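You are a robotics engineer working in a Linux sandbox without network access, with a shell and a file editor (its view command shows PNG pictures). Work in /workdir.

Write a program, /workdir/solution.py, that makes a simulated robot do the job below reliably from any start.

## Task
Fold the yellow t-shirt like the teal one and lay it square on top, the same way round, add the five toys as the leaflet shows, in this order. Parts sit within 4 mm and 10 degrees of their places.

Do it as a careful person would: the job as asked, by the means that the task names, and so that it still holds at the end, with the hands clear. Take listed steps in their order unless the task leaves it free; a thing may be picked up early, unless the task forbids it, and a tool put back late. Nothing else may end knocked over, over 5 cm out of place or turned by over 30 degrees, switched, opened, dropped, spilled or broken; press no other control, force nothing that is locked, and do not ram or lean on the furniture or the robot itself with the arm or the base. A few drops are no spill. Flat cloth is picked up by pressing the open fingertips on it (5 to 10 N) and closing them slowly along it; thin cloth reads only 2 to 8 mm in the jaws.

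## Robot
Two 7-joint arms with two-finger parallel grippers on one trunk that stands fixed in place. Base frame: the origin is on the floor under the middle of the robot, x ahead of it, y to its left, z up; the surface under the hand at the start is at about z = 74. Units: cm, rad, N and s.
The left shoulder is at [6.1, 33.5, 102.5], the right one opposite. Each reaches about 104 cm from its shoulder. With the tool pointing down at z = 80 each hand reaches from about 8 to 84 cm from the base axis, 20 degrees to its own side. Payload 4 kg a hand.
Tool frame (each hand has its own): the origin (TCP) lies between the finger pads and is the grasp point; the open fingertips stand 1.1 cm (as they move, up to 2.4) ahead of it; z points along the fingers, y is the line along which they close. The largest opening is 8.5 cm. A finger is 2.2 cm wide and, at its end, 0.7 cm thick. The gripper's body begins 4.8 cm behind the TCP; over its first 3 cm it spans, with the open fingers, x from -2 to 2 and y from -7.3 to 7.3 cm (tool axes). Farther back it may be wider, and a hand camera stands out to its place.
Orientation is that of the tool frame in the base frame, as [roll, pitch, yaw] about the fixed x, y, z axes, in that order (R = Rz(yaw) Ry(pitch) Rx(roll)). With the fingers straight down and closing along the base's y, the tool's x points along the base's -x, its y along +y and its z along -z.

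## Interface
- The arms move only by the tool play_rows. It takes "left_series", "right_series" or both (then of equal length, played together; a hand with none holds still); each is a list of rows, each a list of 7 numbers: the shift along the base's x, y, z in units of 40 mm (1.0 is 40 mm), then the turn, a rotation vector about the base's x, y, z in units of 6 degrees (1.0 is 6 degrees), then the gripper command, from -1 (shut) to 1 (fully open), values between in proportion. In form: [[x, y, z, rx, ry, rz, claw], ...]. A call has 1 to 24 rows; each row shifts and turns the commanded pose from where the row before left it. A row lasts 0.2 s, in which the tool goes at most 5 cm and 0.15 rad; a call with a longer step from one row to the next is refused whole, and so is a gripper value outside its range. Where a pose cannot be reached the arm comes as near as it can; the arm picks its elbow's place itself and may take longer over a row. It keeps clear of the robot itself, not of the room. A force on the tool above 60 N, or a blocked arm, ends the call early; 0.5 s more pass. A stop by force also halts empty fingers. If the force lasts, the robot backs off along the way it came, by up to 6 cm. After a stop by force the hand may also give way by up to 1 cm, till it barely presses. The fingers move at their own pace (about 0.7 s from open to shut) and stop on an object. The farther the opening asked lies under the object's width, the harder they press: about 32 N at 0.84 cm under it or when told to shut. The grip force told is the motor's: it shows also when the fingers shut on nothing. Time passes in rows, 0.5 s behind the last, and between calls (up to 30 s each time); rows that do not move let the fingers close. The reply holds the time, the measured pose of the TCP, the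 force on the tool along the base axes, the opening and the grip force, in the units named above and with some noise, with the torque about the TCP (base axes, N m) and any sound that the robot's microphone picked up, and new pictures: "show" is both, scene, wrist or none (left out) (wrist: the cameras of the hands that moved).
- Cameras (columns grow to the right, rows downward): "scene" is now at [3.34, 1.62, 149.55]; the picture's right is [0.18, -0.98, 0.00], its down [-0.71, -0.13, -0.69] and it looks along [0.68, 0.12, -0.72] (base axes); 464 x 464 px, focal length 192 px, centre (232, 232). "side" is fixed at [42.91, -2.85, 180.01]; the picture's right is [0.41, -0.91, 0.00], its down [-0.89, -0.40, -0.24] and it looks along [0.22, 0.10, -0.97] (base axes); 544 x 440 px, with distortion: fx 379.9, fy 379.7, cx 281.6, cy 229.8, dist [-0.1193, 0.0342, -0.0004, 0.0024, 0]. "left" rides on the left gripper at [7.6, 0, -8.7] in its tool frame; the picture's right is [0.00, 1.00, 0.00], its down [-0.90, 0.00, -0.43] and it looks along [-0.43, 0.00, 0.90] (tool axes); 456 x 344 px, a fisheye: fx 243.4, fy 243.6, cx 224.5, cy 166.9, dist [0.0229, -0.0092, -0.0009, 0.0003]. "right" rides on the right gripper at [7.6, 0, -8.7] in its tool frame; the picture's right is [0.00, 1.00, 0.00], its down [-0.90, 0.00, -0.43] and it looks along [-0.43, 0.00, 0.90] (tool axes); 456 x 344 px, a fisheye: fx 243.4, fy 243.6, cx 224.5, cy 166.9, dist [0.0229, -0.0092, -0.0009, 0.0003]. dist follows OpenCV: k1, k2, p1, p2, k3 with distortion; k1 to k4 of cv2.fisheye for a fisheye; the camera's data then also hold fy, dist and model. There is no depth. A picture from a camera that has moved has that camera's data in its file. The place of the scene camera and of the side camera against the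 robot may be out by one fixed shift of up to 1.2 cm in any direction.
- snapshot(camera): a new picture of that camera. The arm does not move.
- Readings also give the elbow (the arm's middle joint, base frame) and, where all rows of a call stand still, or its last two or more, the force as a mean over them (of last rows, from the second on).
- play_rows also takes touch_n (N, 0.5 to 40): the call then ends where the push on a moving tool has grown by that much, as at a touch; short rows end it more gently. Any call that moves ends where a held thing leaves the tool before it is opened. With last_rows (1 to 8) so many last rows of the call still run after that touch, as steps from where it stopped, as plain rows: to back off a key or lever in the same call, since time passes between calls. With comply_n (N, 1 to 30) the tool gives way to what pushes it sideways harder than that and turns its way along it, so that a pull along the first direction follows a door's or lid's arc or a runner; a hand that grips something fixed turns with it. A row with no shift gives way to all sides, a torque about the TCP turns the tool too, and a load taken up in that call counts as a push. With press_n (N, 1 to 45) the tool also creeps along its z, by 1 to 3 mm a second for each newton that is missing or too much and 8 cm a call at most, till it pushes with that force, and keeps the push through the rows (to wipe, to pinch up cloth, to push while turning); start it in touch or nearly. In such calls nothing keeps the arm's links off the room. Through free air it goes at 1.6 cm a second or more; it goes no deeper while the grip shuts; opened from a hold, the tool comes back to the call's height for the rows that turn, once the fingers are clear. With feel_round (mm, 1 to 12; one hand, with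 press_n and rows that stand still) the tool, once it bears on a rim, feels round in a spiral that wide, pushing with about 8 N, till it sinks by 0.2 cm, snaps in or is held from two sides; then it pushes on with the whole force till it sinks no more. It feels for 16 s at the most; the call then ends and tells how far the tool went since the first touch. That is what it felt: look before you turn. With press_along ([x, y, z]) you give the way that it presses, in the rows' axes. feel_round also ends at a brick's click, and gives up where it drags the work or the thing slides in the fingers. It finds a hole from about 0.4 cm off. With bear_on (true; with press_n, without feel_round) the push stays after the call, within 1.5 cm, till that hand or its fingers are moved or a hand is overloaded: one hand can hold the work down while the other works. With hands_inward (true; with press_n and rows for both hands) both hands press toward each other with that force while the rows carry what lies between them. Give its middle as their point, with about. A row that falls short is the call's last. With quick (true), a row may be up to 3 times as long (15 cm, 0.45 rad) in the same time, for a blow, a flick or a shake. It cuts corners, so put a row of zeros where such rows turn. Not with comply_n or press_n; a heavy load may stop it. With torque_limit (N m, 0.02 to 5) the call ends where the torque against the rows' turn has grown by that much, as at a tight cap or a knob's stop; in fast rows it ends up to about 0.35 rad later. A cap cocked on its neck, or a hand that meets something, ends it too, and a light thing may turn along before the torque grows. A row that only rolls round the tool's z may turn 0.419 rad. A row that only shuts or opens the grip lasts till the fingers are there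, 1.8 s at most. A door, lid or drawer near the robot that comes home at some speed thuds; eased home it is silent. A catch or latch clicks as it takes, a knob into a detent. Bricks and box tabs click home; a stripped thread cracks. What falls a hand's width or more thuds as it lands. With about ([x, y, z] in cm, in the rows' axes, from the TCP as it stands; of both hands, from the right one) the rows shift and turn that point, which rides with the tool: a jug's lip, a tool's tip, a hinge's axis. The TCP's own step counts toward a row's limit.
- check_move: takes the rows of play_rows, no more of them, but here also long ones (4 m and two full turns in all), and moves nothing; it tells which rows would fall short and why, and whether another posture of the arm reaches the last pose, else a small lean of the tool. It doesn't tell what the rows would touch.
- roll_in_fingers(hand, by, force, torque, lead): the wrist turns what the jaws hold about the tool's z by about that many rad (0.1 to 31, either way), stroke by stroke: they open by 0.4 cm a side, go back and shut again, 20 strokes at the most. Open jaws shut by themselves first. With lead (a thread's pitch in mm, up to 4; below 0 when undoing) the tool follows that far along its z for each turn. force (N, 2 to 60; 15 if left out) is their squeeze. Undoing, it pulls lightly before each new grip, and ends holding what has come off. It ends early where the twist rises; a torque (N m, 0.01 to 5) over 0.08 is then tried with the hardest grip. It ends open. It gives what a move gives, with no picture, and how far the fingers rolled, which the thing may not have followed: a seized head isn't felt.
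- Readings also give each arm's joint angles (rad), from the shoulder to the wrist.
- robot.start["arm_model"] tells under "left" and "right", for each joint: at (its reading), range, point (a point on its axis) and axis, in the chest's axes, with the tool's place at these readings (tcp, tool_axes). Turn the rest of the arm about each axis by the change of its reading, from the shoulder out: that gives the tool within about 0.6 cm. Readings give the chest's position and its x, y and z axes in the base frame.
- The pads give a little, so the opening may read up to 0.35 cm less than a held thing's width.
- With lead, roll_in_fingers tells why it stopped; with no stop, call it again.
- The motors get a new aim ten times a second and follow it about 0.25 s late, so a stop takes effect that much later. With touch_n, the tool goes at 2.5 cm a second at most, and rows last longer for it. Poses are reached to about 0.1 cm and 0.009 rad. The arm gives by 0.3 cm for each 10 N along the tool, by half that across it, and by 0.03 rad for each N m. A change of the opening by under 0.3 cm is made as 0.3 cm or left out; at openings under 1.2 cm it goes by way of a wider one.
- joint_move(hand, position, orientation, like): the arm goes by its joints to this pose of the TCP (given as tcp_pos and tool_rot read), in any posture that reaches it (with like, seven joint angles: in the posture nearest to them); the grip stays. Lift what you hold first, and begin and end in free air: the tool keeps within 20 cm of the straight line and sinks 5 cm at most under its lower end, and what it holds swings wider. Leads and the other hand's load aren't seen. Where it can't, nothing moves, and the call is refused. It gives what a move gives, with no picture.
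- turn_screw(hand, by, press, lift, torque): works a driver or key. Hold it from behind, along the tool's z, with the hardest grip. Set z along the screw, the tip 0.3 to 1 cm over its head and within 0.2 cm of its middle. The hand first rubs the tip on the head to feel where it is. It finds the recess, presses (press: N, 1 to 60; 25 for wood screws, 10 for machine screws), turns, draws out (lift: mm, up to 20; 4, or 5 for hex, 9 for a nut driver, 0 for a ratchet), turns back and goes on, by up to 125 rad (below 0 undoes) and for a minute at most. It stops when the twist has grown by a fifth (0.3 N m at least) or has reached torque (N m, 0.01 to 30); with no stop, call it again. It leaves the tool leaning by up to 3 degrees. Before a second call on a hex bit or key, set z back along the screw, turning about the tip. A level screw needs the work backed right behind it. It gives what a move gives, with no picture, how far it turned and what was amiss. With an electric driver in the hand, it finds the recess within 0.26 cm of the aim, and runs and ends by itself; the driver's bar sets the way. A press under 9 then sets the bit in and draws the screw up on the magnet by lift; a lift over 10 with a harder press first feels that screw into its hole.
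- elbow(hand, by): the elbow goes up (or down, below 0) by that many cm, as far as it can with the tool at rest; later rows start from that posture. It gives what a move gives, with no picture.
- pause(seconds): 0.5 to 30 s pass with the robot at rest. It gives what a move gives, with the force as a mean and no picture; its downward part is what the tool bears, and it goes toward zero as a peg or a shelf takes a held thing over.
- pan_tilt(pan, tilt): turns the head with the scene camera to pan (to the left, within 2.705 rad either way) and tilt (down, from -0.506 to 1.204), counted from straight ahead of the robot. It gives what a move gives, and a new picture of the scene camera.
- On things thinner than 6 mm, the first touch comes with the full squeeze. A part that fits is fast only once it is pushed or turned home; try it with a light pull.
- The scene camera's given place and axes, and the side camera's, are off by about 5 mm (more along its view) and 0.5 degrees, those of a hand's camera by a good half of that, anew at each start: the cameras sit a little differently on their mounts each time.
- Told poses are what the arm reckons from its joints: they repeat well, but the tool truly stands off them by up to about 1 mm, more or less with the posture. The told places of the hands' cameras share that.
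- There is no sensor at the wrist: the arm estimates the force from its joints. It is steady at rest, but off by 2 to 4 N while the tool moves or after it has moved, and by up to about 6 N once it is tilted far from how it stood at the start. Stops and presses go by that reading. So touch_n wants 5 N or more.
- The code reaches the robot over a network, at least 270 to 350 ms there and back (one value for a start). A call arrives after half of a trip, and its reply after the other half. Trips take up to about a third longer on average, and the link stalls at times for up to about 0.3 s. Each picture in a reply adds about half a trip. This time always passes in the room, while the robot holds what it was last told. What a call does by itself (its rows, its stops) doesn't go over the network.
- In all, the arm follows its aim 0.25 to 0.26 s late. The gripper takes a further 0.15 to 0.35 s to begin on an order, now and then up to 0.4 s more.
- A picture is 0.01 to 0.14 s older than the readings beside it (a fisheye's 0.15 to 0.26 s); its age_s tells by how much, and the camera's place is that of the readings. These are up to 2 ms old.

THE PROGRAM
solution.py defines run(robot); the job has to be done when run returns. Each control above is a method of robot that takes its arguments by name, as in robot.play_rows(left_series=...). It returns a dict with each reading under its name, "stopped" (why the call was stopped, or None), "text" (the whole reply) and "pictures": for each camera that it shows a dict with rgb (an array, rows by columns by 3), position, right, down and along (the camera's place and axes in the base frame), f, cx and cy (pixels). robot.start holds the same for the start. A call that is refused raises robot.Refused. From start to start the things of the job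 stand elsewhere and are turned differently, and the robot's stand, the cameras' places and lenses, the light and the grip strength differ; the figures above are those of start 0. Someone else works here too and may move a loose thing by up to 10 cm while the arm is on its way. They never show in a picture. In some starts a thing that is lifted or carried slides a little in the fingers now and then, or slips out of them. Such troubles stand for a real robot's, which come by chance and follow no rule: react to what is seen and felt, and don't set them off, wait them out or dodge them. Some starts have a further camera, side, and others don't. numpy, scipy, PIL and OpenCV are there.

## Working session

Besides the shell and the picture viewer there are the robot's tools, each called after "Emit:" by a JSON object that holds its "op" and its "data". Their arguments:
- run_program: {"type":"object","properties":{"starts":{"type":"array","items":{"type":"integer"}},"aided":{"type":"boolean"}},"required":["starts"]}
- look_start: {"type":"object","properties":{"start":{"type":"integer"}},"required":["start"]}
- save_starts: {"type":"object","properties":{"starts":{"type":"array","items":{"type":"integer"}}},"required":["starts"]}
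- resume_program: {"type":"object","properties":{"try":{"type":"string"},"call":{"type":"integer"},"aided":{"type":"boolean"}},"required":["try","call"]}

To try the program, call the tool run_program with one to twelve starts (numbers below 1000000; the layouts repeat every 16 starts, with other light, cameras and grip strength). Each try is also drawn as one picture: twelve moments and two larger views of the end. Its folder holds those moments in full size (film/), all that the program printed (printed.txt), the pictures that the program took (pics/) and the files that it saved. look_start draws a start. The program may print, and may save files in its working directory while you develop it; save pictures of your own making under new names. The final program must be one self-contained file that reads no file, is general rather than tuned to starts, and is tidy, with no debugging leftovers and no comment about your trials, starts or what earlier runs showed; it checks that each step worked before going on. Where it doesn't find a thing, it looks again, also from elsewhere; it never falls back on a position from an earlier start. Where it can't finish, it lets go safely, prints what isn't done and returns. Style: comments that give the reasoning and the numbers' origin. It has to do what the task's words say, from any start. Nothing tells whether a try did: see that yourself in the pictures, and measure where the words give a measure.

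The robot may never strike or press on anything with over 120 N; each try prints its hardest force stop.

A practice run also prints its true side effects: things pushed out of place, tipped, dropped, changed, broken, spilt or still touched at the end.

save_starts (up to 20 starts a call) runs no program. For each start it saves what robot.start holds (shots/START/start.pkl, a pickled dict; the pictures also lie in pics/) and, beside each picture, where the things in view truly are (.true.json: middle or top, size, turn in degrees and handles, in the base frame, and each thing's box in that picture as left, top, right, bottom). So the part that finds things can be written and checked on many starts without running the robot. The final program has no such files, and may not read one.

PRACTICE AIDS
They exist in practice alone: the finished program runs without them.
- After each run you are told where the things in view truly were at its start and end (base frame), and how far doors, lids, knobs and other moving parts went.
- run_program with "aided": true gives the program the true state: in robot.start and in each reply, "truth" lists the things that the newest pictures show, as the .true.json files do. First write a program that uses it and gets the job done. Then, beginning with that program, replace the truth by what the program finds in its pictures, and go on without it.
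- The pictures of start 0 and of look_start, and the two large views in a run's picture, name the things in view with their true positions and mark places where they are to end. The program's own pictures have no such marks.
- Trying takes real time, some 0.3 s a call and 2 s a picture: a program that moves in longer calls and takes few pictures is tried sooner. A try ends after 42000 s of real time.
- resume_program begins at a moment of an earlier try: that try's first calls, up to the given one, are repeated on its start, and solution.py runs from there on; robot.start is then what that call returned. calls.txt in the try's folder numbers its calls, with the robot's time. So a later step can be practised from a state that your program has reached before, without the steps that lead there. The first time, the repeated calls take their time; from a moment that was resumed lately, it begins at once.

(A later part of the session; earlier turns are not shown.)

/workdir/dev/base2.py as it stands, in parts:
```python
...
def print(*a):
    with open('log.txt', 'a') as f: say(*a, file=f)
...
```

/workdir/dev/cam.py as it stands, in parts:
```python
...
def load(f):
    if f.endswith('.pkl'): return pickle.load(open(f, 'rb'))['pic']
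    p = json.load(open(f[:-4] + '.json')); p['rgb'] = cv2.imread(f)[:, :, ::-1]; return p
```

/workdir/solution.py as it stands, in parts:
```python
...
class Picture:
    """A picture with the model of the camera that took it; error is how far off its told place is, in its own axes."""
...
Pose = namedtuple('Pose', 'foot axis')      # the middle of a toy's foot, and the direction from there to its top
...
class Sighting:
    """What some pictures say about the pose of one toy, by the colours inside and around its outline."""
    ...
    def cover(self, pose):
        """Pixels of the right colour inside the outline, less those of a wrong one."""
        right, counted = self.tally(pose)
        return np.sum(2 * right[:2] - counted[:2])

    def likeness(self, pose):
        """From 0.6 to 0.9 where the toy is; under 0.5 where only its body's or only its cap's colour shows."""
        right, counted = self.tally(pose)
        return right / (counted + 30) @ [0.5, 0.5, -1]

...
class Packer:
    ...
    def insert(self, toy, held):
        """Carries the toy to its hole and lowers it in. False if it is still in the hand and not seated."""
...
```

```bash
cd /workdir; for s in $(ls -d runs/014_start* | sed 's/.*start//'); do echo "=== $s"; grep -E "^  in |^block|stood|felt|left the tool|short|None" runs/014_start$s/log.txt | awk '/^  in /{printf "in %s | ",$2; next} /^block/{printf "B(%s %s %s %s %s %s %s) ",$2,$3,$4,$5,$6,$7,$8; next} /stood/{printf "STOOD | "; next} /felt/{printf "felt | ";next} /left the tool/{printf "SLIP | "; next} {printf "? "}' | sed 's/\[//g; s/\]//g; s/74\. //g' | sed -E 's/B\([^)]*\) /./g'; echo; done
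```

```text
=== 0
.in 0.19 | .in 0.37 | .in -0.03 | .in -0.06 | .in -0.03 | .in -0.09 | .in -0.04 | .in -0.02 | .in -0.09 | .in 4.41 | felt | in 4.05 | felt | in 3.37 | felt | STOOD | ..SLIP | STOOD | ..STOOD | ..STOOD | ..STOOD | ..STOOD | ..STOOD | ..STOOD | 
=== 1
.in 0.21 | .in -0.04 | .in -0.01 | .in 0.20 | .in -0.10 | .in -0.05 | .in -0.10 | .in -0.02 | .in 3.62 | felt | in 3.42 | felt | in 3.17 | felt | STOOD | ..in -0.09 | .in -0.07 | .in 4.62 | felt | in 4.40 | felt | in 4.26 | felt | STOOD | ..in -0.10 | ? 
=== 11
.in 0.22 | .in -0.03 | .in -0.08 | .in -0.01 | .in -0.04 | .in -0.05 | .in -0.04 | .in 0.01 | .in 0.01 | .in -0.05 | .in -0.01 | .in -0.06 | .in -0.07 | .in 0.08 | .in -0.03 | .in 0.02 | .in -0.11 | 
=== 12
.in 0.18 | .in -0.03 | .in -0.06 | .in -0.06 | .in -0.07 | .in 0.03 | .in -0.04 | .in -0.02 | .in -0.01 | .in 0.01 | .in -0.02 | .in 2.27 | felt | in -0.25 | .in 0.01 | .in -0.05 | .in -0.02 | .in -0.01 | .in -0.02 | 
=== 13
.in 0.19 | .in -0.07 | .in -0.11 | .in -0.06 | .in -0.02 | .in -0.04 | .in 0.04 | .in -0.08 | .in -0.01 | .in -0.05 | .in -0.00 | .in -0.02 | .in -0.06 | .in -0.01 | .in -0.03 | .in -0.04 | .in -0.01 | 
=== 14
.in 4.54 | felt | in 3.93 | felt | in 3.28 | felt | STOOD | ..in 0.17 | .in -0.10 | .in -0.03 | .in 0.01 | .in 0.02 | .in -0.09 | .in -0.05 | .in -0.04 | .in -0.08 | .in -0.08 | .in -0.03 | .in -0.00 | .in 0.02 | .in -0.03 | .in -0.02 | .in 0.07 | 
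=== 15
.in 0.19 | .in 4.64 | felt | in 4.15 | felt | in 3.63 | felt | STOOD | ..in -0.03 | .in 0.03 | .in -0.07 | .in 0.09 | .in 0.15 | .in -0.08 | .in -0.06 | .in -0.07 | .in 2.27 | felt | in -0.35 | .in 0.02 | .in 0.07 | .in 2.29 | felt | in -0.02 | .in -0.07 | .in -0.12 | .in -0.04 | 
=== 3
.in 0.19 | .in -0.08 | .in 0.01 | .in -0.01 | .in -0.05 | .in 0.04 | .in -0.05 | .in -0.02 | .in -0.15 | .in 0.04 | .in -0.16 | .in 0.07 | .in -0.05 | .in -0.09 | .in -0.07 | .in -0.07 | .in -0.07 | 
=== 5
.in 0.29 | .in -0.06 | .in -0.04 | .in 0.02 | .in -0.03 | .in -0.03 | .in -0.03 | .in -0.07 | .in -0.02 | .in -0.02 | .in 0.01 | .in -0.07 | .in -0.08 | .in -0.04 | .in -0.07 | .in -0.11 | .in 0.03 | 
=== 6
.in 0.18 | .in -0.05 | .in -0.08 | .in -0.11 | .in 0.01 | .in -0.04 | .in 0.01 | .in -0.04 | .in -0.07 | .in -0.09 | .in -0.01 | .in 0.05 | .in -0.06 | .in 0.02 | .in -0.01 | .in -0.05 | .in -0.03 | 
=== 7
.in 0.20 | .in 2.23 | felt | in -0.24 | .in -0.03 | .in 0.00 | .in -0.02 | .in -0.06 | .in 2.23 | felt | in -0.22 | .in -0.00 | .in -0.05 | .in -0.01 | .in 0.10 | .in -0.02 | .in -0.05 | .in -0.10 | .in 2.31 | felt | in -0.01 | .in 2.30 | felt | in -0.21 | .in 2.25 | felt | in -0.22 | 
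=== 8
.in 0.19 | .in 0.36 | .in 0.02 | .in 2.26 | felt | in -0.03 | .in -0.09 | .in -0.06 | .in -0.01 | .in -0.03 | ..in 0.09 | ..in 0.02 | .in -0.07 | .in -0.05 | .in -0.06 | .in -0.06 | .in 2.24 | felt | in -0.24 | 
```

```bash
cd /workdir; for s in 14; do echo "=== $s"; cut -c1-230 runs/014_start$s/log.txt | grep -v "^  pose\|seated" | awk '/TRUTH/ && !/bubble|gift/ {next} {print}' | head -50; done; grep -n "" runs/014_start14/calls.txt | sed -n 20,45p | cut -c1-200
```

```text
=== 14
locate [35.38 29.76 74.  ] 8.27 0.84 [ 49. -12.  74.] 0.02 0.58
pile [ 50.25 -12.5   74.  ] 0.02 0.79
calibrate [ 0.24 -0.32 -0.47] [0.79 0.69 0.76] [ 50.17 -27.81  73.99  50.11 -27.81  73.96  50.14 -27.69  74.05] [0.35, 0.18, 0.2]
   TRUTH  gift tray {'centre': [50.0, -15.5, 75.8], 'yaw': -90.0, 'tilt': 0, 'foot_top_z': [74.0, 77.6]}
block [ 50.19 -27.81  74.  ] 0.18 0.75
   TRUTH  bubble bottle {'centre': [58.5, -50.2, 78.6], 'yaw': -57.0, 'tilt': 0, 'foot_top_z': [74.0, 83.2]}
  close bubble bottle [ 58.65 -50.19  78.6 ] [0. 0. 1.] 0.74
   TRUTH  bubble bottle {'centre': [58.5, -50.2, 78.6], 'yaw': -57.0, 'tilt': 0, 'foot_top_z': [74.0, 83.2]}
  grasp [ 58.65 -50.19  80.2 ] [180. -15.   0.] 0.0
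  grip t=72.5 real=186 l [ 45.1  23.6 101.7] 8.53 0.0 r [ 58.7 -50.2  80.2] 3.16 12.9
  way 0.09 [ 58.67 -50.17  85.02] [ 53.84 -39.01  85.02] [ 39.02 -27.85  85.02]
   TRUTH  bubble bottle {'centre': [38.7, -27.9, 78.7], 'yaw': -66.0, 'tilt': 2, 'foot_top_z': [74.0, 83.3]}
  aim [ 39.02 -27.85  85.02] [ 39.03 -27.81  84.99]
  stopped stopped in row 2 (right hand): the force on the tool changed by as much as was asked; the commanded pose now lies on the row's line, as far along as the tool got
  in 4.54 t=79.7 real=211 l [ 45.1  23.6 101.7] 8.53 0.1 r [ 39.1 -27.9  85. ] 3.03 10.5
  felt []
  stopped stopped in row 2 (right hand): the force on the tool changed by as much as was asked; the commanded pose now lies on the row's line, as far along as the tool got
  in 3.93 t=98.6 real=270 l [ 45.1  23.6 101.7] 8.53 0.0 r [ 39.  -27.6  84.4] 3.13 13.1
  felt []
  stopped stopped in row 3 (right hand): the force on the tool changed by as much as was asked; the commanded pose now lies on the row's line, as far along as the tool got
  in 3.28 t=117.6 real=337 l [ 45.1  23.6 101.7] 8.53 0.1 r [ 38.9 -27.9  83.7] 3.13 13.1
  felt []
  way 0.05 [ 38.84 -27.9   85.68] [ 46.54 -32.85  85.68] [ 54.25 -37.8   85.68]
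  stopped stopped in row 4 (right hand): the force on the tool changed by as much as was asked; the commanded pose now lies on the row's line, as far along as the tool got
  stood t=141.6 real=414 l [ 45.1  23.6 101.7] 8.53 0.1 r [ 54.6 -37.9  81.6] 3.13 12.4
block [ 53.65 -29.12  74.  ] -5.73 0.11
block [ 48.18 -23.49  74.  ] -7.01 0.8
   TRUTH  bubble bottle {'centre': [54.1, -37.9, 78.6], 'yaw': -62.0, 'tilt': 0, 'foot_top_z': [74.0, 83.2]}
  close bubble bottle [ 54.29 -37.94  78.6 ] [0. 0. 1.] 0.71
   TRUTH  bubble bottle {'centre': [54.1, -37.9, 78.6], 'yaw': -62.0, 'tilt': 0, 'foot_top_z': [74.0, 83.2]}
  grasp [ 54.29 -37.94  80.2 ] [180. -15.   0.] 0.0
  grip t=174.1 real=484 l [ 45.1  23.6 101.7] 8.53 0.2 r [ 54.3 -38.   80.2] 3.13 13.0
  way 0.07 [ 54.28 -37.95  85.01] [ 45.67 -30.04  85.01] [ 37.06 -22.12  85.01]
   TRUTH  bubble bottle {'centre': [36.9, -22.1, 83.4], 'yaw': -69.0, 'tilt': 0, 'foot_top_z': [78.8, 88.0]}
  aim [ 37.06 -22.12  85.01] [ 37.12 -22.16  85.  ]
  stopped stopped in row 10 (right hand): the force on the tool changed by as much as was asked; the commanded pose now lies on the row's line, as far along as the tool got
  in 0.17 t=182.5 real=513 l [ 45.1  23.6 101.7] 8.53 0.1 r [ 37.2 -22.1  80.6] 3.13 13.4
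block [ 48.2  -23.49  74.  ] -7.08 0.73
   TRUTH  bubble bottle {'centre': [36.9, -22.1, 79.0], 'yaw': -70.0, 'tilt': 0, 'foot_top_z': [74.4, 83.6]}
  close bubble bottle [ 36.88 -22.22  78.6 ] [0. 0. 1.] 0.56
   TRUTH  bubble bottle {'centre': [36.9, -22.1, 79.0], 'yaw': -70.0, 'tilt': 0, 'foot_top_z': [74.4, 83.6]}
  grasp [ 36.88 -22.22  80.2 ] [180. -15.   0.] 0.66
  grip t=216.1 real=596 l [ 45.1  23.6 101.7] 8.53 0.0 r [ 37.  -22.2  80.2] 3.16 14.0
  way 0.0 [ 36.95 -22.24  85.01] [ 37.05 -22.18  85.01] [ 37.15 -22.12  85.01]
   TRUTH  bubble bottle {'centre': [37.0, -22.2, 83.8], 'yaw': -77.0, 'tilt': 1, 'foot_top_z': [79.2, 88.5]}
  aim [ 37.15 -22.12  85.01] [ 37.13 -22.16  85.08]
  in -0.10 t=222.6 real=615 l [ 45.1  23.6 101.7] 8.53 0.1 r [ 37.2 -22.1  80.3] 3.16 13.2
block [ 48.21 -23.54  74.  ] -7.02 0.76
   TRUTH  bubble bottle {'centre': [37.0, -22.0, 79.0], 'yaw': -77.0, 'tilt': 0, 'foot_top_z': [74.4, 83.6]}
  close bubble bottle [ 37.06 -22.11  78.6 ] [0. 0. 1.] 0.54
20:20 63.4 s play_rows
21:21 63.8 s snapshot
22:22 64.3 s check_move
23:23 65.6 s play_rows
24:24 70.2 s play_rows
25:25 72.5 s play_rows
26:26 76.7 s play_rows
27:27 77.1 s snapshot
28:28 78.4 s play_rows
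29:29 79.7 s play_rows
30:30 97.2 s play_rows
31:31 98.6 s play_rows
32:32 116.1 s play_rows
33:33 117.6 s play_rows
34:34 135.1 s play_rows
35:35 136.3 s play_rows
36:36 136.8 s check_move
37:37 139.9 s play_rows
38:38 141.6 s play_rows
39:39 143.6 s play_rows
40:40 147.1 s play_rows
41:41 147.5 s snapshot
42:42 154.1 s play_rows
43:43 154.5 s snapshot
44:44 158.1 s play_rows
45:45 158.5 s snapshot
```

```bash
cd /workdir; cat dev/mont.py; cat > /tmp/ab.py <<'E'
import pickle,glob,numpy as np
for f in sorted(glob.glob('runs/014_start*/s*_above_right.pkl')):
    d=pickle.load(open(f,'rb'))
    t=[t for t in d['truth'] if t['name']=='bubble bottle']
    if not t: print(f,'none'); continue
    t=t[0]; dz=d['reply']['right_tcp_pos'][2]-t['centre'][2]
    if not 1.1<dz<1.75 or t['tilt']>1: print(f,round(dz,2),t['tilt'],t['centre'],d['reply']['right_tcp_pos'],d['reply']['right_opening'])
E
python3 /tmp/ab.py
```

```text
import sys,cv2,numpy as np
# usage: mont.py out cols scale rot180 files...
out,cols,sc,rot=sys.argv[1],int(sys.argv[2]),float(sys.argv[3]),int(sys.argv[4])
ims=[]
for f in sys.argv[5:]:
    if f.endswith('.pkl'):
        import pickle; im=pickle.load(open(f,'rb'))['pic']['rgb'][:,:,::-1].copy()
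    else: im=cv2.imread(f)
    if rot: im=im[::-1,::-1].copy()
    im=cv2.resize(im,None,fx=sc,fy=sc,interpolation=cv2.INTER_CUBIC if sc>=1 else cv2.INTER_AREA)
    cv2.putText(im,f.split('/')[-1][:-4],(5,16),0,0.5,(0,0,255),1)
    ims.append(im)
H=max(i.shape[0] for i in ims);W=max(i.shape[1] for i in ims)
rows=(len(ims)+cols-1)//cols
o=np.zeros((rows*H,cols*W,3),np.uint8)
for k,i in enumerate(ims): o[k//cols*H:k//cols*H+i.shape[0],k%cols*W:k%cols*W+i.shape[1]]=i
cv2.imwrite(out,o)Traceback (most recent call last):
  File "/tmp/ab.py", line 6, in <module>
    t=t[0]; dz=d['reply']['right_tcp_pos'][2]-t['centre'][2]
               ~~~~~~~~~~^^^^^^^^^^^^^^^^^
KeyError: 'right_tcp_pos'
```

```bash
cd /workdir; cat > /tmp/ab.py <<'E'
import pickle,glob,numpy as np
for f in sorted(glob.glob('runs/014_start*/s*_above_right.pkl')):
    d=pickle.load(open(f,'rb'))
    t=[t for t in d['truth'] if t['name']=='bubble bottle']
    if not t: print(f,'none'); continue
    t=t[0]; dz=d['pic']['position'][2]-t['centre'][2]-10.37
    if not 1.0<dz<1.85 or t['tilt']>1: print(f,round(dz,2),t['tilt'],t['centre'])
print(d['reply'].keys())
E
python3 /tmp/ab.py
```

```text
runs/014_start0/s034_above_right.pkl 0.99 0 [53.8, -17.5, 83.8]
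runs/014_start0/s054_above_right.pkl 5.76 1 [53.8, -17.4, 79.1]
runs/014_start1/s024_above_right.pkl 7.27 0 [43.9, -17.7, 79.0]
runs/014_start1/s049_above_right.pkl 4.89 1 [43.8, -17.9, 80.1]
runs/014_start1/s064_above_right.pkl 5.97 1 [50.6, -27.9, 79.0]
runs/014_start12/s059_above_right.pkl 1.0 0 [39.1, -18.5, 83.9]
runs/014_start14/s009_above_right.pkl 6.22 2 [38.7, -27.9, 78.7]
runs/014_start14/s074_above_right.pkl 0.99 0 [37.3, -22.5, 83.9]
runs/014_start15/s014_above_right.pkl 6.17 1 [43.9, -32.8, 79.0]
dict_keys(['stopped', 'text', 'taken', 'truth'])
```

```bash
cd /workdir; python3 dev/mont.py /tmp/m.png 3 1.2 0 runs/014_start0/s009_above_right.pkl runs/014_start0/s054_above_right.pkl runs/014_start1/s024_above_right.pkl runs/014_start1/s049_above_right.pkl runs/014_start14/s009_above_right.pkl runs/014_start15/s014_above_right.pkl; cut -c1-200 runs/014_start1/log.txt | grep -v "^  pose\|seated" | awk '/TRUTH/ && !/bubble|gift/ {next} {print}' | sed -n 34,48p
```

```text
  aim [ 44.01 -17.75  84.99] [ 43.96 -17.76  84.99]
  in -0.01 t=151.4 real=390 l [ 49.6  34.  101.7] 8.53 0.0 r [ 44.1 -17.7  80.4] 3.13 13.5
block [ 55.21 -17.77  74.  ] -0.03 0.74
  close kaleidoscope [ 56.61 -28.27  79.25] [0. 0. 1.] 0.85
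  grasp [ 56.61 -28.27  81.5 ] [180. -15.   0.] 0.0
  grip t=180.5 real=459 l [ 49.6  34.  101.7] 8.53 0.1 r [ 56.6 -28.2  81.5] 2.88 17.8
  way 0.04 [ 56.6  -28.21  86.32] [ 53.1  -22.99  86.32] [ 49.6  -17.77  86.32]
  aim [ 49.6  -17.77  86.32] [ 49.52 -17.76  86.36]
  stopped stopped in row 10 (right hand): the force on the tool changed by as much as was asked; the commanded pose now lies on the row's line, as far along as the tool got
  in 0.20 t=188.0 real=478 l [ 49.6  34.  101.7] 8.53 0.1 r [ 49.6 -17.8  81.9] 2.88 18.0
block [ 55.19 -17.8   74.  ] 0.04 0.79
   TRUTH  bubble bottle {'centre': [43.9, -17.7, 79.0], 'yaw': -112.0, 'tilt': 0, 'foot_top_z': [74.4, 83.6]}
  close bubble bottle [ 44.01 -17.75  78.6 ] [0. 0. 1.] 0.55
   TRUTH  bubble bottle {'centre': [43.9, -17.7, 79.0], 'yaw': -112.0, 'tilt': 0, 'foot_top_z': [74.4, 83.6]}
  grasp [ 44.01 -17.75  80.2 ] [180. -15.   0.] 0.68
```

View /tmp/m.png

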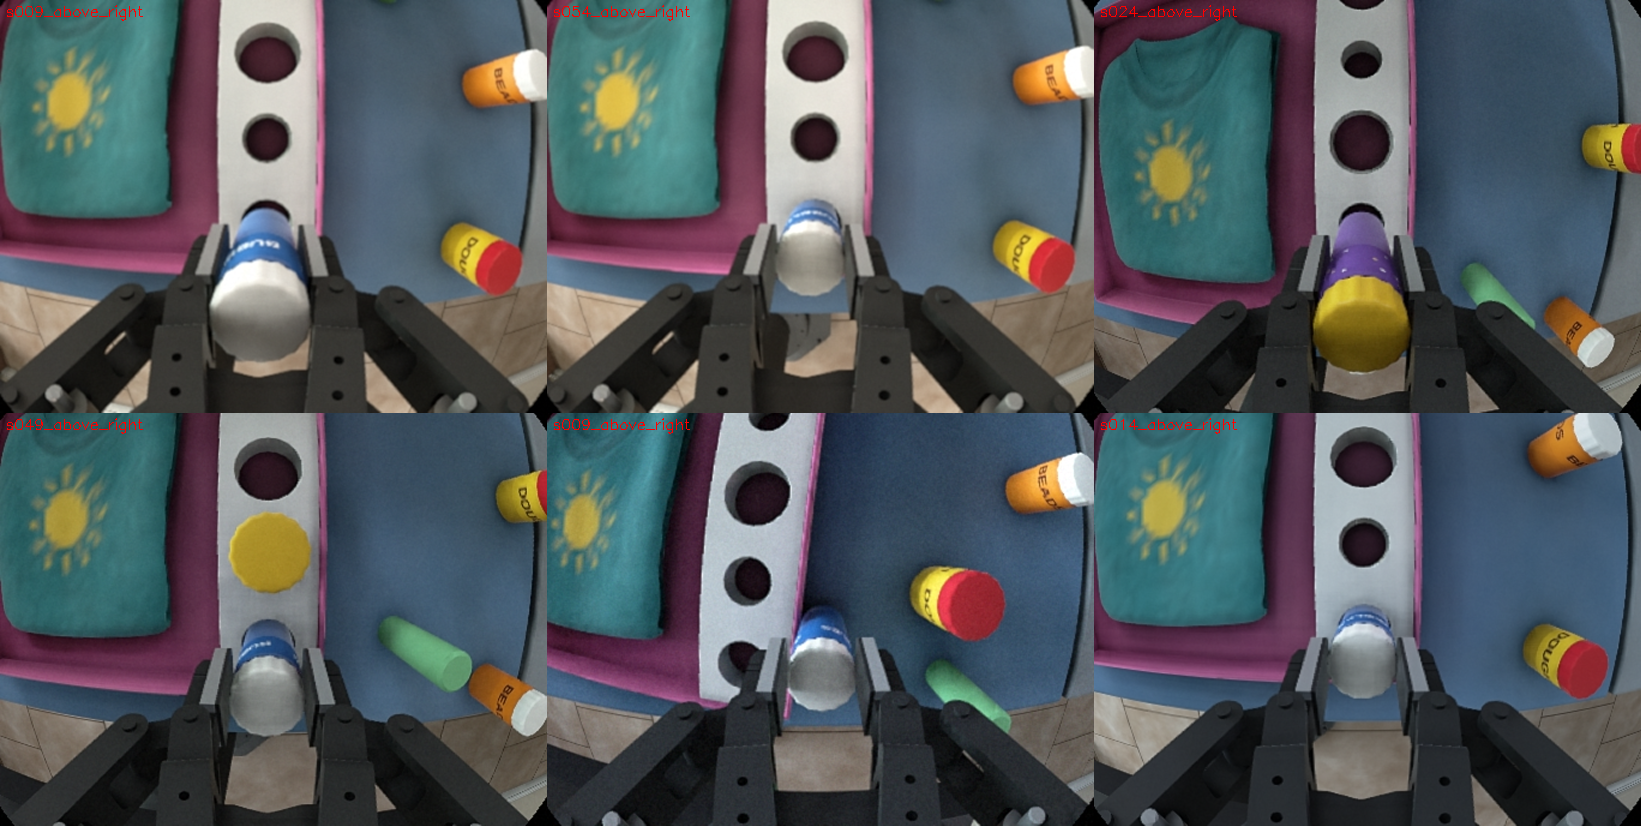

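```bash
cd /workdir; ls shots | head -30; cat > /tmp/mv.py <<'E'
import pickle,glob,json,numpy as np,os
for run in sorted(glob.glob('runs/014_start*'))+sorted(glob.glob('runs/006_start*'))+sorted(glob.glob('runs/013_start*')):
    s=int(run.split('start')[1])
    ref={}
    for f in glob.glob(f'shots/{s%16}/pics/*.true.json'):
        j=json.load(open(f)); j=j if isinstance(j,list) else j.get('things',j)
        for t in j: ref[t['name']]=t
    seen=set(); out=[]
    for f in sorted(glob.glob(run+'/s*.pkl')):
        d=pickle.load(open(f,'rb'))
        for t in d.get('truth') or []:
            n=t['name']
            if n in ref and n not in seen and 'centre' in t and 'centre' in ref[n]:
                e=np.linalg.norm(np.array(t['centre'])-ref[n]['centre'])
                if e>0.8: seen.add(n); out.append((n,os.path.basename(f)[:12],round(e,1),t['centre'][2]))
    print(run,len(ref),out)
E
python3 /tmp/mv.py | cut -c1-330
```

```text
0
1
10
11
12
13
14
15
2
3
4
5
6
7
8
9
runs/014_start0 8 [('bubble bottle', 's009_above_r', np.float64(13.7), 83.4), ('gift tray', 's055_look_ri', np.float64(6.0), 75.8), ('folded teal t-shirt', 's055_look_ri', np.float64(6.3), 75.4), ('kaleidoscope', 's060_look_ri', np.float64(2.9), 79.2), ('dough tub', 's060_look_ri', np.float64(4.8), 77.3), ('sidewalk chalk', 's06
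runs/014_start1 8 [('bubble bottle', 's009_above_r', np.float64(11.2), 83.4), ('kaleidoscope', 's024_above_r', np.float64(13.5), 84.1), ('sidewalk chalk', 's050_look_ri', np.float64(2.9), 78.5), ('gift tray', 's050_look_ri', np.float64(7.4), 75.8), ('folded teal t-shirt', 's050_look_ri', np.float64(7.4), 75.4)]
runs/014_start11 8 [('bubble bottle', 's009_above_r', np.float64(14.0), 83.5)]
runs/014_start12 8 [('bubble bottle', 's009_above_r', np.float64(13.5), 83.4), ('gift tray', 's065_look_ri', np.float64(0.9), 75.8), ('folded teal t-shirt', 's074_above_r', np.float64(1.0), 75.4)]
runs/014_start13 9 [('bubble bottle', 's009_above_r', np.float64(40.4), 83.4)]
runs/014_start14 12 [('bubble bottle', 's009_above_r', np.float64(29.8), 78.7), ('gift tray', 's009_above_r', np.float64(3.8), 75.8), ('folded teal t-shirt', 's009_above_r', np.float64(3.7), 75.4)]
runs/014_start15 8 [('bubble bottle', 's009_above_r', np.float64(13.7), 83.4), ('gift tray', 's015_look_ri', np.float64(7.4), 75.8), ('folded teal t-shirt', 's015_look_ri', np.float64(7.7), 75.4)]
runs/014_start3 11 [('bubble bottle', 's009_above_r', np.float64(25.9), 83.4), ('gift tray', 's064_above_r', np.float64(0.8), 75.8), ('folded teal t-shirt', 's074_above_r', np.float64(0.9), 75.4)]
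runs/014_start5 8 [('bubble bottle', 's009_above_r', np.float64(32.6), 83.3)]
runs/014_start6 9 [('bubble bottle', 's009_above_r', np.float64(23.3), 83.3)]
runs/014_start7 9 [('bubble bottle', 's009_above_r', np.float64(16.6), 83.4), ('folded teal t-shirt', 's060_look_ri', np.float64(0.8), 75.4), ('gift tray', 's080_look_ri', np.float64(0.9), 75.8)]
runs/014_start8 10 [('bubble bottle', 's009_above_r', np.float64(20.2), 83.3), ('gift tray', 's090_failed_', np.float64(1.0), 75.8), ('folded teal t-shirt', 's090_failed_', np.float64(1.0), 75.4)]
runs/006_start0 8 [('bubble bottle', 's09_lift0_ri', np.float64(11.5), 90.1), ('kaleidoscope', 's15_lift1_ri', np.float64(11.5), 90.7), ('dough tub', 's21_lift2_ri', np.float64(11.4), 88.7), ('sidewalk chalk', 's27_lift3_ri', np.float64(11.4), 89.9), ('bead tube', 's33_lift4_ri', np.float64(11.5), 89.4)]
runs/006_start1 8 [('bubble bottle', 's09_lift0_ri', np.float64(11.4), 90.0), ('kaleidoscope', 's15_lift1_ri', np.float64(11.4), 90.6), ('dough tub', 's21_lift2_ri', np.float64(11.6), 88.9), ('sidewalk chalk', 's27_lift3_ri', np.float64(11.3), 89.8), ('bead tube', 's33_lift4_ri', np.float64(11.5), 89.4)]
runs/006_start13 9 [('bubble bottle', 's09_lift0_ri', np.float64(11.4), 90.0), ('kaleidoscope', 's15_lift1_ri', np.float64(11.4), 90.6), ('dough tub', 's21_lift2_ri', np.float64(11.4), 88.7), ('sidewalk chalk', 's27_lift3_ri', np.float64(11.5), 90.0), ('bead tube', 's33_lift4_ri', np.float64(11.5), 89.4)]
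runs/006_start20 8 [('bubble bottle', 's09_lift0_ri', np.float64(11.4), 90.0), ('kaleidoscope', 's15_lift1_ri', np.float64(11.5), 90.7), ('dough tub', 's21_lift2_ri', np.float64(11.6), 88.9), ('sidewalk chalk', 's27_lift3_ri', np.float64(11.5), 90.0), ('bead tube', 's33_lift4_ri', np.float64(11.5), 89.4)]
runs/006_start26 11 [('bubble bottle', 's09_lift0_ri', np.float64(11.5), 90.1), ('kaleidoscope', 's15_lift1_ri', np.float64(11.6), 90.8), ('dough tub', 's21_lift2_ri', np.float64(11.5), 88.8), ('sidewalk chalk', 's27_lift3_ri', np.float64(11.4), 89.9), ('bead tube', 's33_lift4_ri', np.float64(11.4), 89.3)]
runs/006_start3 11 [('kaleidoscope', 's15_lift1_ri', np.float64(11.5), 90.7), ('sidewalk chalk', 's27_lift3_ri', np.float64(11.4), 89.9), ('bead tube', 's33_lift4_ri', np.float64(11.4), 89.3)]
runs/006_start8 10 [('bubble bottle', 's09_lift0_ri', np.float64(11.4), 90.0), ('kaleidoscope', 's15_lift1_ri', np.float64(11.5), 90.7), ('dough tub', 's21_lift2_ri', np.float64(11.4), 88.7), ('sidewalk chalk', 's27_lift3_ri', np.float64(11.4), 89.9), ('bead tube', 's33_lift4_ri', np.float64(11.5), 89.4)]
runs/006_start9 8 [('bubble bottle', 's09_lift0_ri', np.float64(11.4), 90.0), ('kaleidoscope', 's15_lift1_ri', np.float64(11.5), 90.7), ('dough tub', 's21_lift2_ri', np.float64(11.5), 88.8), ('sidewalk chalk', 's27_lift3_ri', np.float64(11.5), 90.0), ('bead tube', 's33_lift4_ri', np.float64(11.3), 89.2)]
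runs/013_start0 8 [('yellow t-shirt', 's005_flip_le', np.float64(13.6), 74.5)]
runs/013_start1 8 [('yellow t-shirt', 's005_flip_le', np.float64(11.9), 74.5)]
runs/013_start10 11 [('yellow t-shirt', 's005_flip_le', np.float64(9.9), 74.5)]
runs/013_start13 9 [('yellow t-shirt', 's005_flip_le', np.float64(13.1), 74.5)]
runs/013_start14 12 [('yellow t-shirt', 's005_flip_le', np.float64(16.4), 74.5)]
runs/013_start15 8 [('yellow t-shirt', 's005_flip_le', np.float64(14.9), 74.5)]
runs/013_start2 8 [('yellow t-shirt', 's005_flip_le', np.float64(13.6), 74.5)]
runs/013_start3 11 [('yellow t-shirt', 's005_flip_le', np.float64(9.6), 74.5)]
runs/013_start4 8 [('yellow t-shirt', 's005_flip_le', np.float64(13.8), 74.5)]
runs/013_start6 9 [('yellow t-shirt', 's005_flip_le', np.float64(15.7), 74.4)]
runs/013_start7 9 [('yellow t-shirt', 's005_flip_le', np.float64(13.4), 74.5)]
runs/013_start9 8 [('yellow t-shirt', 's005_flip_le', np.float64(11.7), 74.5)]
```

```bash
cd /workdir
cat > /tmp/sl.py <<'E'
import sys,pickle,glob,numpy as np
sys.path.insert(0,'/workdir')
import solution as S
S.log=lambda *a:None
names={t.name:t for t in S.TOYS}; names['sidewalk chalk']=names['chalk']
fs=sorted(glob.glob('runs/006_start*/s*_above*_right.pkl'))+sorted(glob.glob('runs/006_start*/s*_lift*_right.pkl'))+['runs/014_start0/s054_above_right.pkl','runs/014_start1/s049_above_right.pkl','runs/014_start14/s009_above_right.pkl','runs/014_start15/s014_above_right.pkl']+sorted(glob.glob('runs/014_start*/s009_above_right.pkl'))
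res={}
for f in fs:
    d=pickle.load(open(f,'rb'))
    p=S.Picture(d['pic'])
    tcp=p.position+np.array([-5.09,0,-10.37])
    c=[t for t in d['truth'] if t['name'] in names and np.linalg.norm(np.array(t['centre'])[:2]-tcp[:2])<1.5]
    if not c: print(f,'none'); continue
    t=c[0]; toy=names[t['name']]
    foot=np.array([*tcp[:2],t['centre'][2]-toy.height/2])
    s=S.Sighting(toy,[p]); ds=np.arange(-4,4.1,0.25)
    L=[s.likeness(S.Pose(foot-x*S.UP,S.UP)) for x in ds]; C=[s.cover(S.Pose(foot-x*S.UP,S.UP)) for x in ds]
    res.setdefault(toy.name,[]).append((ds[np.argmax(L)],ds[np.argmax(C)],round(max(L),2)))
for k,v in res.items():
    print(k); print(' L',[float(a[0]) for a in v]); print(' C',[float(a[1]) for a in v]); print(' ',[float(a[2]) for a in v])
E
python3 /tmp/sl.py
```

```text
runs/006_start1/s34_above4_right.pkl none
runs/006_start3/s10_above0_right.pkl none
runs/006_start3/s22_above2_right.pkl none
runs/006_start0/s09_lift0_right.pkl none
runs/006_start0/s15_lift1_right.pkl none
runs/006_start13/s21_lift2_right.pkl none
runs/006_start26/s15_lift1_right.pkl none
runs/006_start3/s09_lift0_right.pkl none
runs/006_start3/s21_lift2_right.pkl none
runs/006_start8/s15_lift1_right.pkl none
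runs/006_start9/s15_lift1_right.pkl none
bubble bottle
 L [1.5, -1.0, 2.25, -0.5, 1.25, 0.0, 1.0, 0.25, 2.25, 1.25, 1.25, 1.25, 2.75, 0.75, -2.0, 0.0, 3.0, 1.75, -1.25, 0.5, -0.25, 1.0, 0.0, 1.0, -0.25, 0.0, -1.0, -0.5, 0.0]
 C [1.75, 1.0, 2.5, 2.0, 2.25, 0.0, 2.75, 0.5, 2.5, 1.0, 1.25, 1.25, 2.5, 0.5, 2.0, -0.25, 4.0, 2.0, 1.5, 2.25, 1.75, 2.5, -0.25, 1.25, 2.75, 2.25, 1.25, 1.5, 0.0]
  [0.48, 0.48, 0.42, 0.42, 0.39, 0.59, 0.42, 0.35, 0.6, 0.61, 0.39, 0.44, 0.66, 0.49, 0.38, 0.44, 0.38, 0.46, 0.39, 0.45, 0.41, 0.46, 0.44, 0.46, 0.34, 0.43, 0.39, 0.42, 0.53]
kaleidoscope
 L [0.75, -0.5, 0.25, 0.25, -0.25, 0.5, 0.25, 1.5, -0.25, 0.25, 0.25, 0.5]
 C [0.5, -0.5, 0.25, 0.25, -0.5, 0.25, 0.0, 1.0, -0.25, 0.25, 0.0, 0.25]
  [0.61, 0.74, 0.73, 0.69, 0.73, 0.73, 0.74, 0.75, 0.8, 0.41, 0.44, 0.74]
dough tub
 L [1.5, 0.0, 0.5, 0.5, 1.0, 0.75, 2.0, 1.5, -0.75, -0.75, 0.25, 0.25, 1.75]
 C [0.75, -0.25, 0.25, 0.5, 0.0, 0.5, 1.0, 0.75, -0.5, 0.25, 0.0, 0.25, 0.75]
  [0.72, 0.85, 0.84, 0.8, 0.79, 0.83, 0.85, 0.76, 0.82, 0.75, 0.85, 0.86, 0.46]
chalk
 L [0.5, -0.5, 0.0, 0.0, -0.5, 0.5, 0.25, 0.75, 0.5, -1.5, -1.0, 0.0, -1.25, 0.0, 0.25, -0.25]
 C [0.75, -0.5, 0.25, 0.25, -0.25, 0.5, 0.25, 0.75, 0.75, -1.0, -1.25, 0.0, -0.5, 0.25, 0.25, 0.5]
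  [0.5, 0.81, 0.89, 0.75, 0.75, 0.65, 0.7, 0.71, 0.52, 0.13, 0.77, 0.71, 0.13, 0.59, 0.66, 0.12]
bead tube
 L [2.25, 0.75, -0.25, 0.0, 0.0, -0.25, 1.0, 1.25, -1.25, 0.0, -0.25, -0.25, 0.25, 0.0, 1.75]
 C [2.5, 3.0, 2.5, 2.25, 4.0, -0.5, 3.5, 2.0, -1.25, 2.0, 2.0, 2.0, 3.25, 0.0, 2.5]
  [0.55, 0.48, 0.59, 0.55, 0.39, 0.66, 0.47, 0.65, 0.64, 0.59, 0.57, 0.54, 0.55, 0.68, 0.67]
```

```bash
cd /workdir; cat dev/x_var.py dev/x_fold.py; cat dev/mock2.py | head -90; sed -n 50,56p runs/013_start0/calls.txt; tail -5 runs/013_start0/log.txt
```

```text
VARIANTS = {0: dict(), 1: dict(su=31.5), 2: dict(su=33), 3: dict(su=32, inset=(5.0, 4.0)), 4: dict(fw=0, up=-1, wide=-0.7),
            6: dict(su=32, fw=0, up=-1), 7: dict(su=32, fu=2.6), 9: dict(fw=1, up=-1, wide=-1), 10: dict(su=31.5, inset=(5.5, 5)),
            13: dict(su=32, T=43), 14: dict(su=32, hin=4), 15: dict(su=33, fw=0, up=0.5, wide=-0.5)}
IDS = {(77.9, 41.2): 0, (68.3, 42.2): 1, (70.1, 43.5): 2, (67.3, 39.9): 3, (65.6, 42.5): 4, (72.8, 36.1): 5, (72.9, 40.0): 6, (67.6, 33.2): 7, (66.7, 29.1): 8, (73.8, 36.0): 9, (65.6, 34.9): 10, (75.4, 28.4): 11, (56.4, 43.8): 12, (59.9, 46.6): 13, (58.8, 33.3): 14, (64.4, 29.7): 15}
def layout(robot):
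    TRUTH.update({t['name']: t for t in robot.start['truth']})
    c = np.array(TRUTH['yellow t-shirt']['centre'][:2]); return IDS[min(IDS, key=lambda k: np.linalg.norm(c - k))]
def endviews(arms, pile, tag):
    park = Goal(pile(-5, 36, 25), tool(-45, 30), OPEN)
    arms.move({'left': park, 'right': arms.viewpoint('right', pile(0, 0, 5), 30, lean=28)}); arms.picture('right', tag); truth('yellow t-shirt', tag)
    g = arms.viewpoint('right', pile(0, 0, 5), 30, lean=28)
    arms.move({'right': g._replace(at=g.at + [-6, 0, 0]), 'left': arms.viewpoint('left', pile(0, 5, 4), 30, heading=-75, lean=78)}); arms.picture('left', tag + 'C')
    arms.move({'left': park})
def run(robot):
    arms = Arms(robot); k = layout(robot); V.update(VARIANTS.get(k, {})); log(k, V)
    try:
        pile = fold(arms)
        endviews(arms, pile, 'end')
        if V.get('pat'):
            for u, v in ((-8.5, -6), (-8.5, 0), (-8.5, 6), (5, 6.5), (5, -6.5)):
                R = tool(0, 10)
                arms.move({'right': Goal(pile(u, v, 10), R, 0.0)}, {'right': Goal(pile(u, v, 5))})
                arms.attempt({'right': Goal(), 'rows': 4}, press_n=20, press_along=[0, 0, -1]); info(arms, 'pat')
                arms.move({'right': Goal(pile(u, v, 10))})
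            endviews(arms, pile, 'patted')
    except Failed as e:
        print('FAILED', e); info(arms, 'failed'); arms.picture('scene', 'failed')
import sys,pickle,glob,os,numpy as np,inspect
from scipy.spatial.transform import Rotation as R
sys.path.insert(0,'/workdir'); os.makedirs('/tmp/mock',exist_ok=True); os.chdir('/tmp/mock'); os.system('rm -f log.txt')
import solution as S
src=open('/workdir/dev/mock.py').read(); exec(src[src.index('class M'):src.index('    def snapshot')])
n=[0]
def snapshot(s,camera):
    tag=inspect.stack()[1].frame.f_locals.get('tag')
    if tag=='look': n[0]+=1; f=['s04_holesC','s03_holesB','s02_holesA'][(n[0]-1)%3]
    else: f={'pile':'s01_tray','hover':'s07_hover0','above':'s10_above0','failed':'s01_tray'}[tag]
    return {'pictures':{camera:pickle.load(open(f'/workdir/runs/006_start9/{f}_right.pkl','rb'))['pic']}}
M.snapshot=snapshot
S.Packer.holds=lambda s,t: True
old=S.Packer.survey
def survey(s):
    old(s)
    if n[0]>7:
        t=S.TOYS[0]; s.poses[t]=S.Pose(np.array([55,-45,75.6]),S.unit(np.array([1.,1,0]))); S.Packer.look_closely=lambda s,t: s.poses[t]
    if n[0]>10: raise S.Failed('enough')
S.Packer.survey=survey
S.run(M()); print(open('log.txt').read())
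50 136.9 s play_rows
51 146.7 s play_rows
52 148.3 s play_rows
53 151.6 s play_rows
54 154.8 s play_rows
55 155.2 s snapshot
56 159.9 s play_rows
shut t=146.7 real=3135 l [66.8 29.4 74.3] 0.79 6.3 r [66.9 22.7 74.4] 0.79 6.1
hang t=151.6 real=3378 l [ 66.7  29.5 102. ] 0.72 3.5 r [ 66.7  22.6 102.1] 0.72 3.9
pitch 40
laid t=159.9 real=3677 l [56.   1.7 78.6] 0.72 4.3 r [56.  -5.3 78.6] 0.72 4.3
   TRUTH end yellow t-shirt {'centre': [64.2, -1.8, 78.0], 'top_z': 80.2, 'own_corners': [[73.4, -0.7, 77.4], [72.6, -5.7, 78.5], [68.7, 1.5, 77.9], [70.6, -6.0, 79.5]], 'lies_open': 0.26, 'neck': [74.6, -3.1, 76.8]}
```

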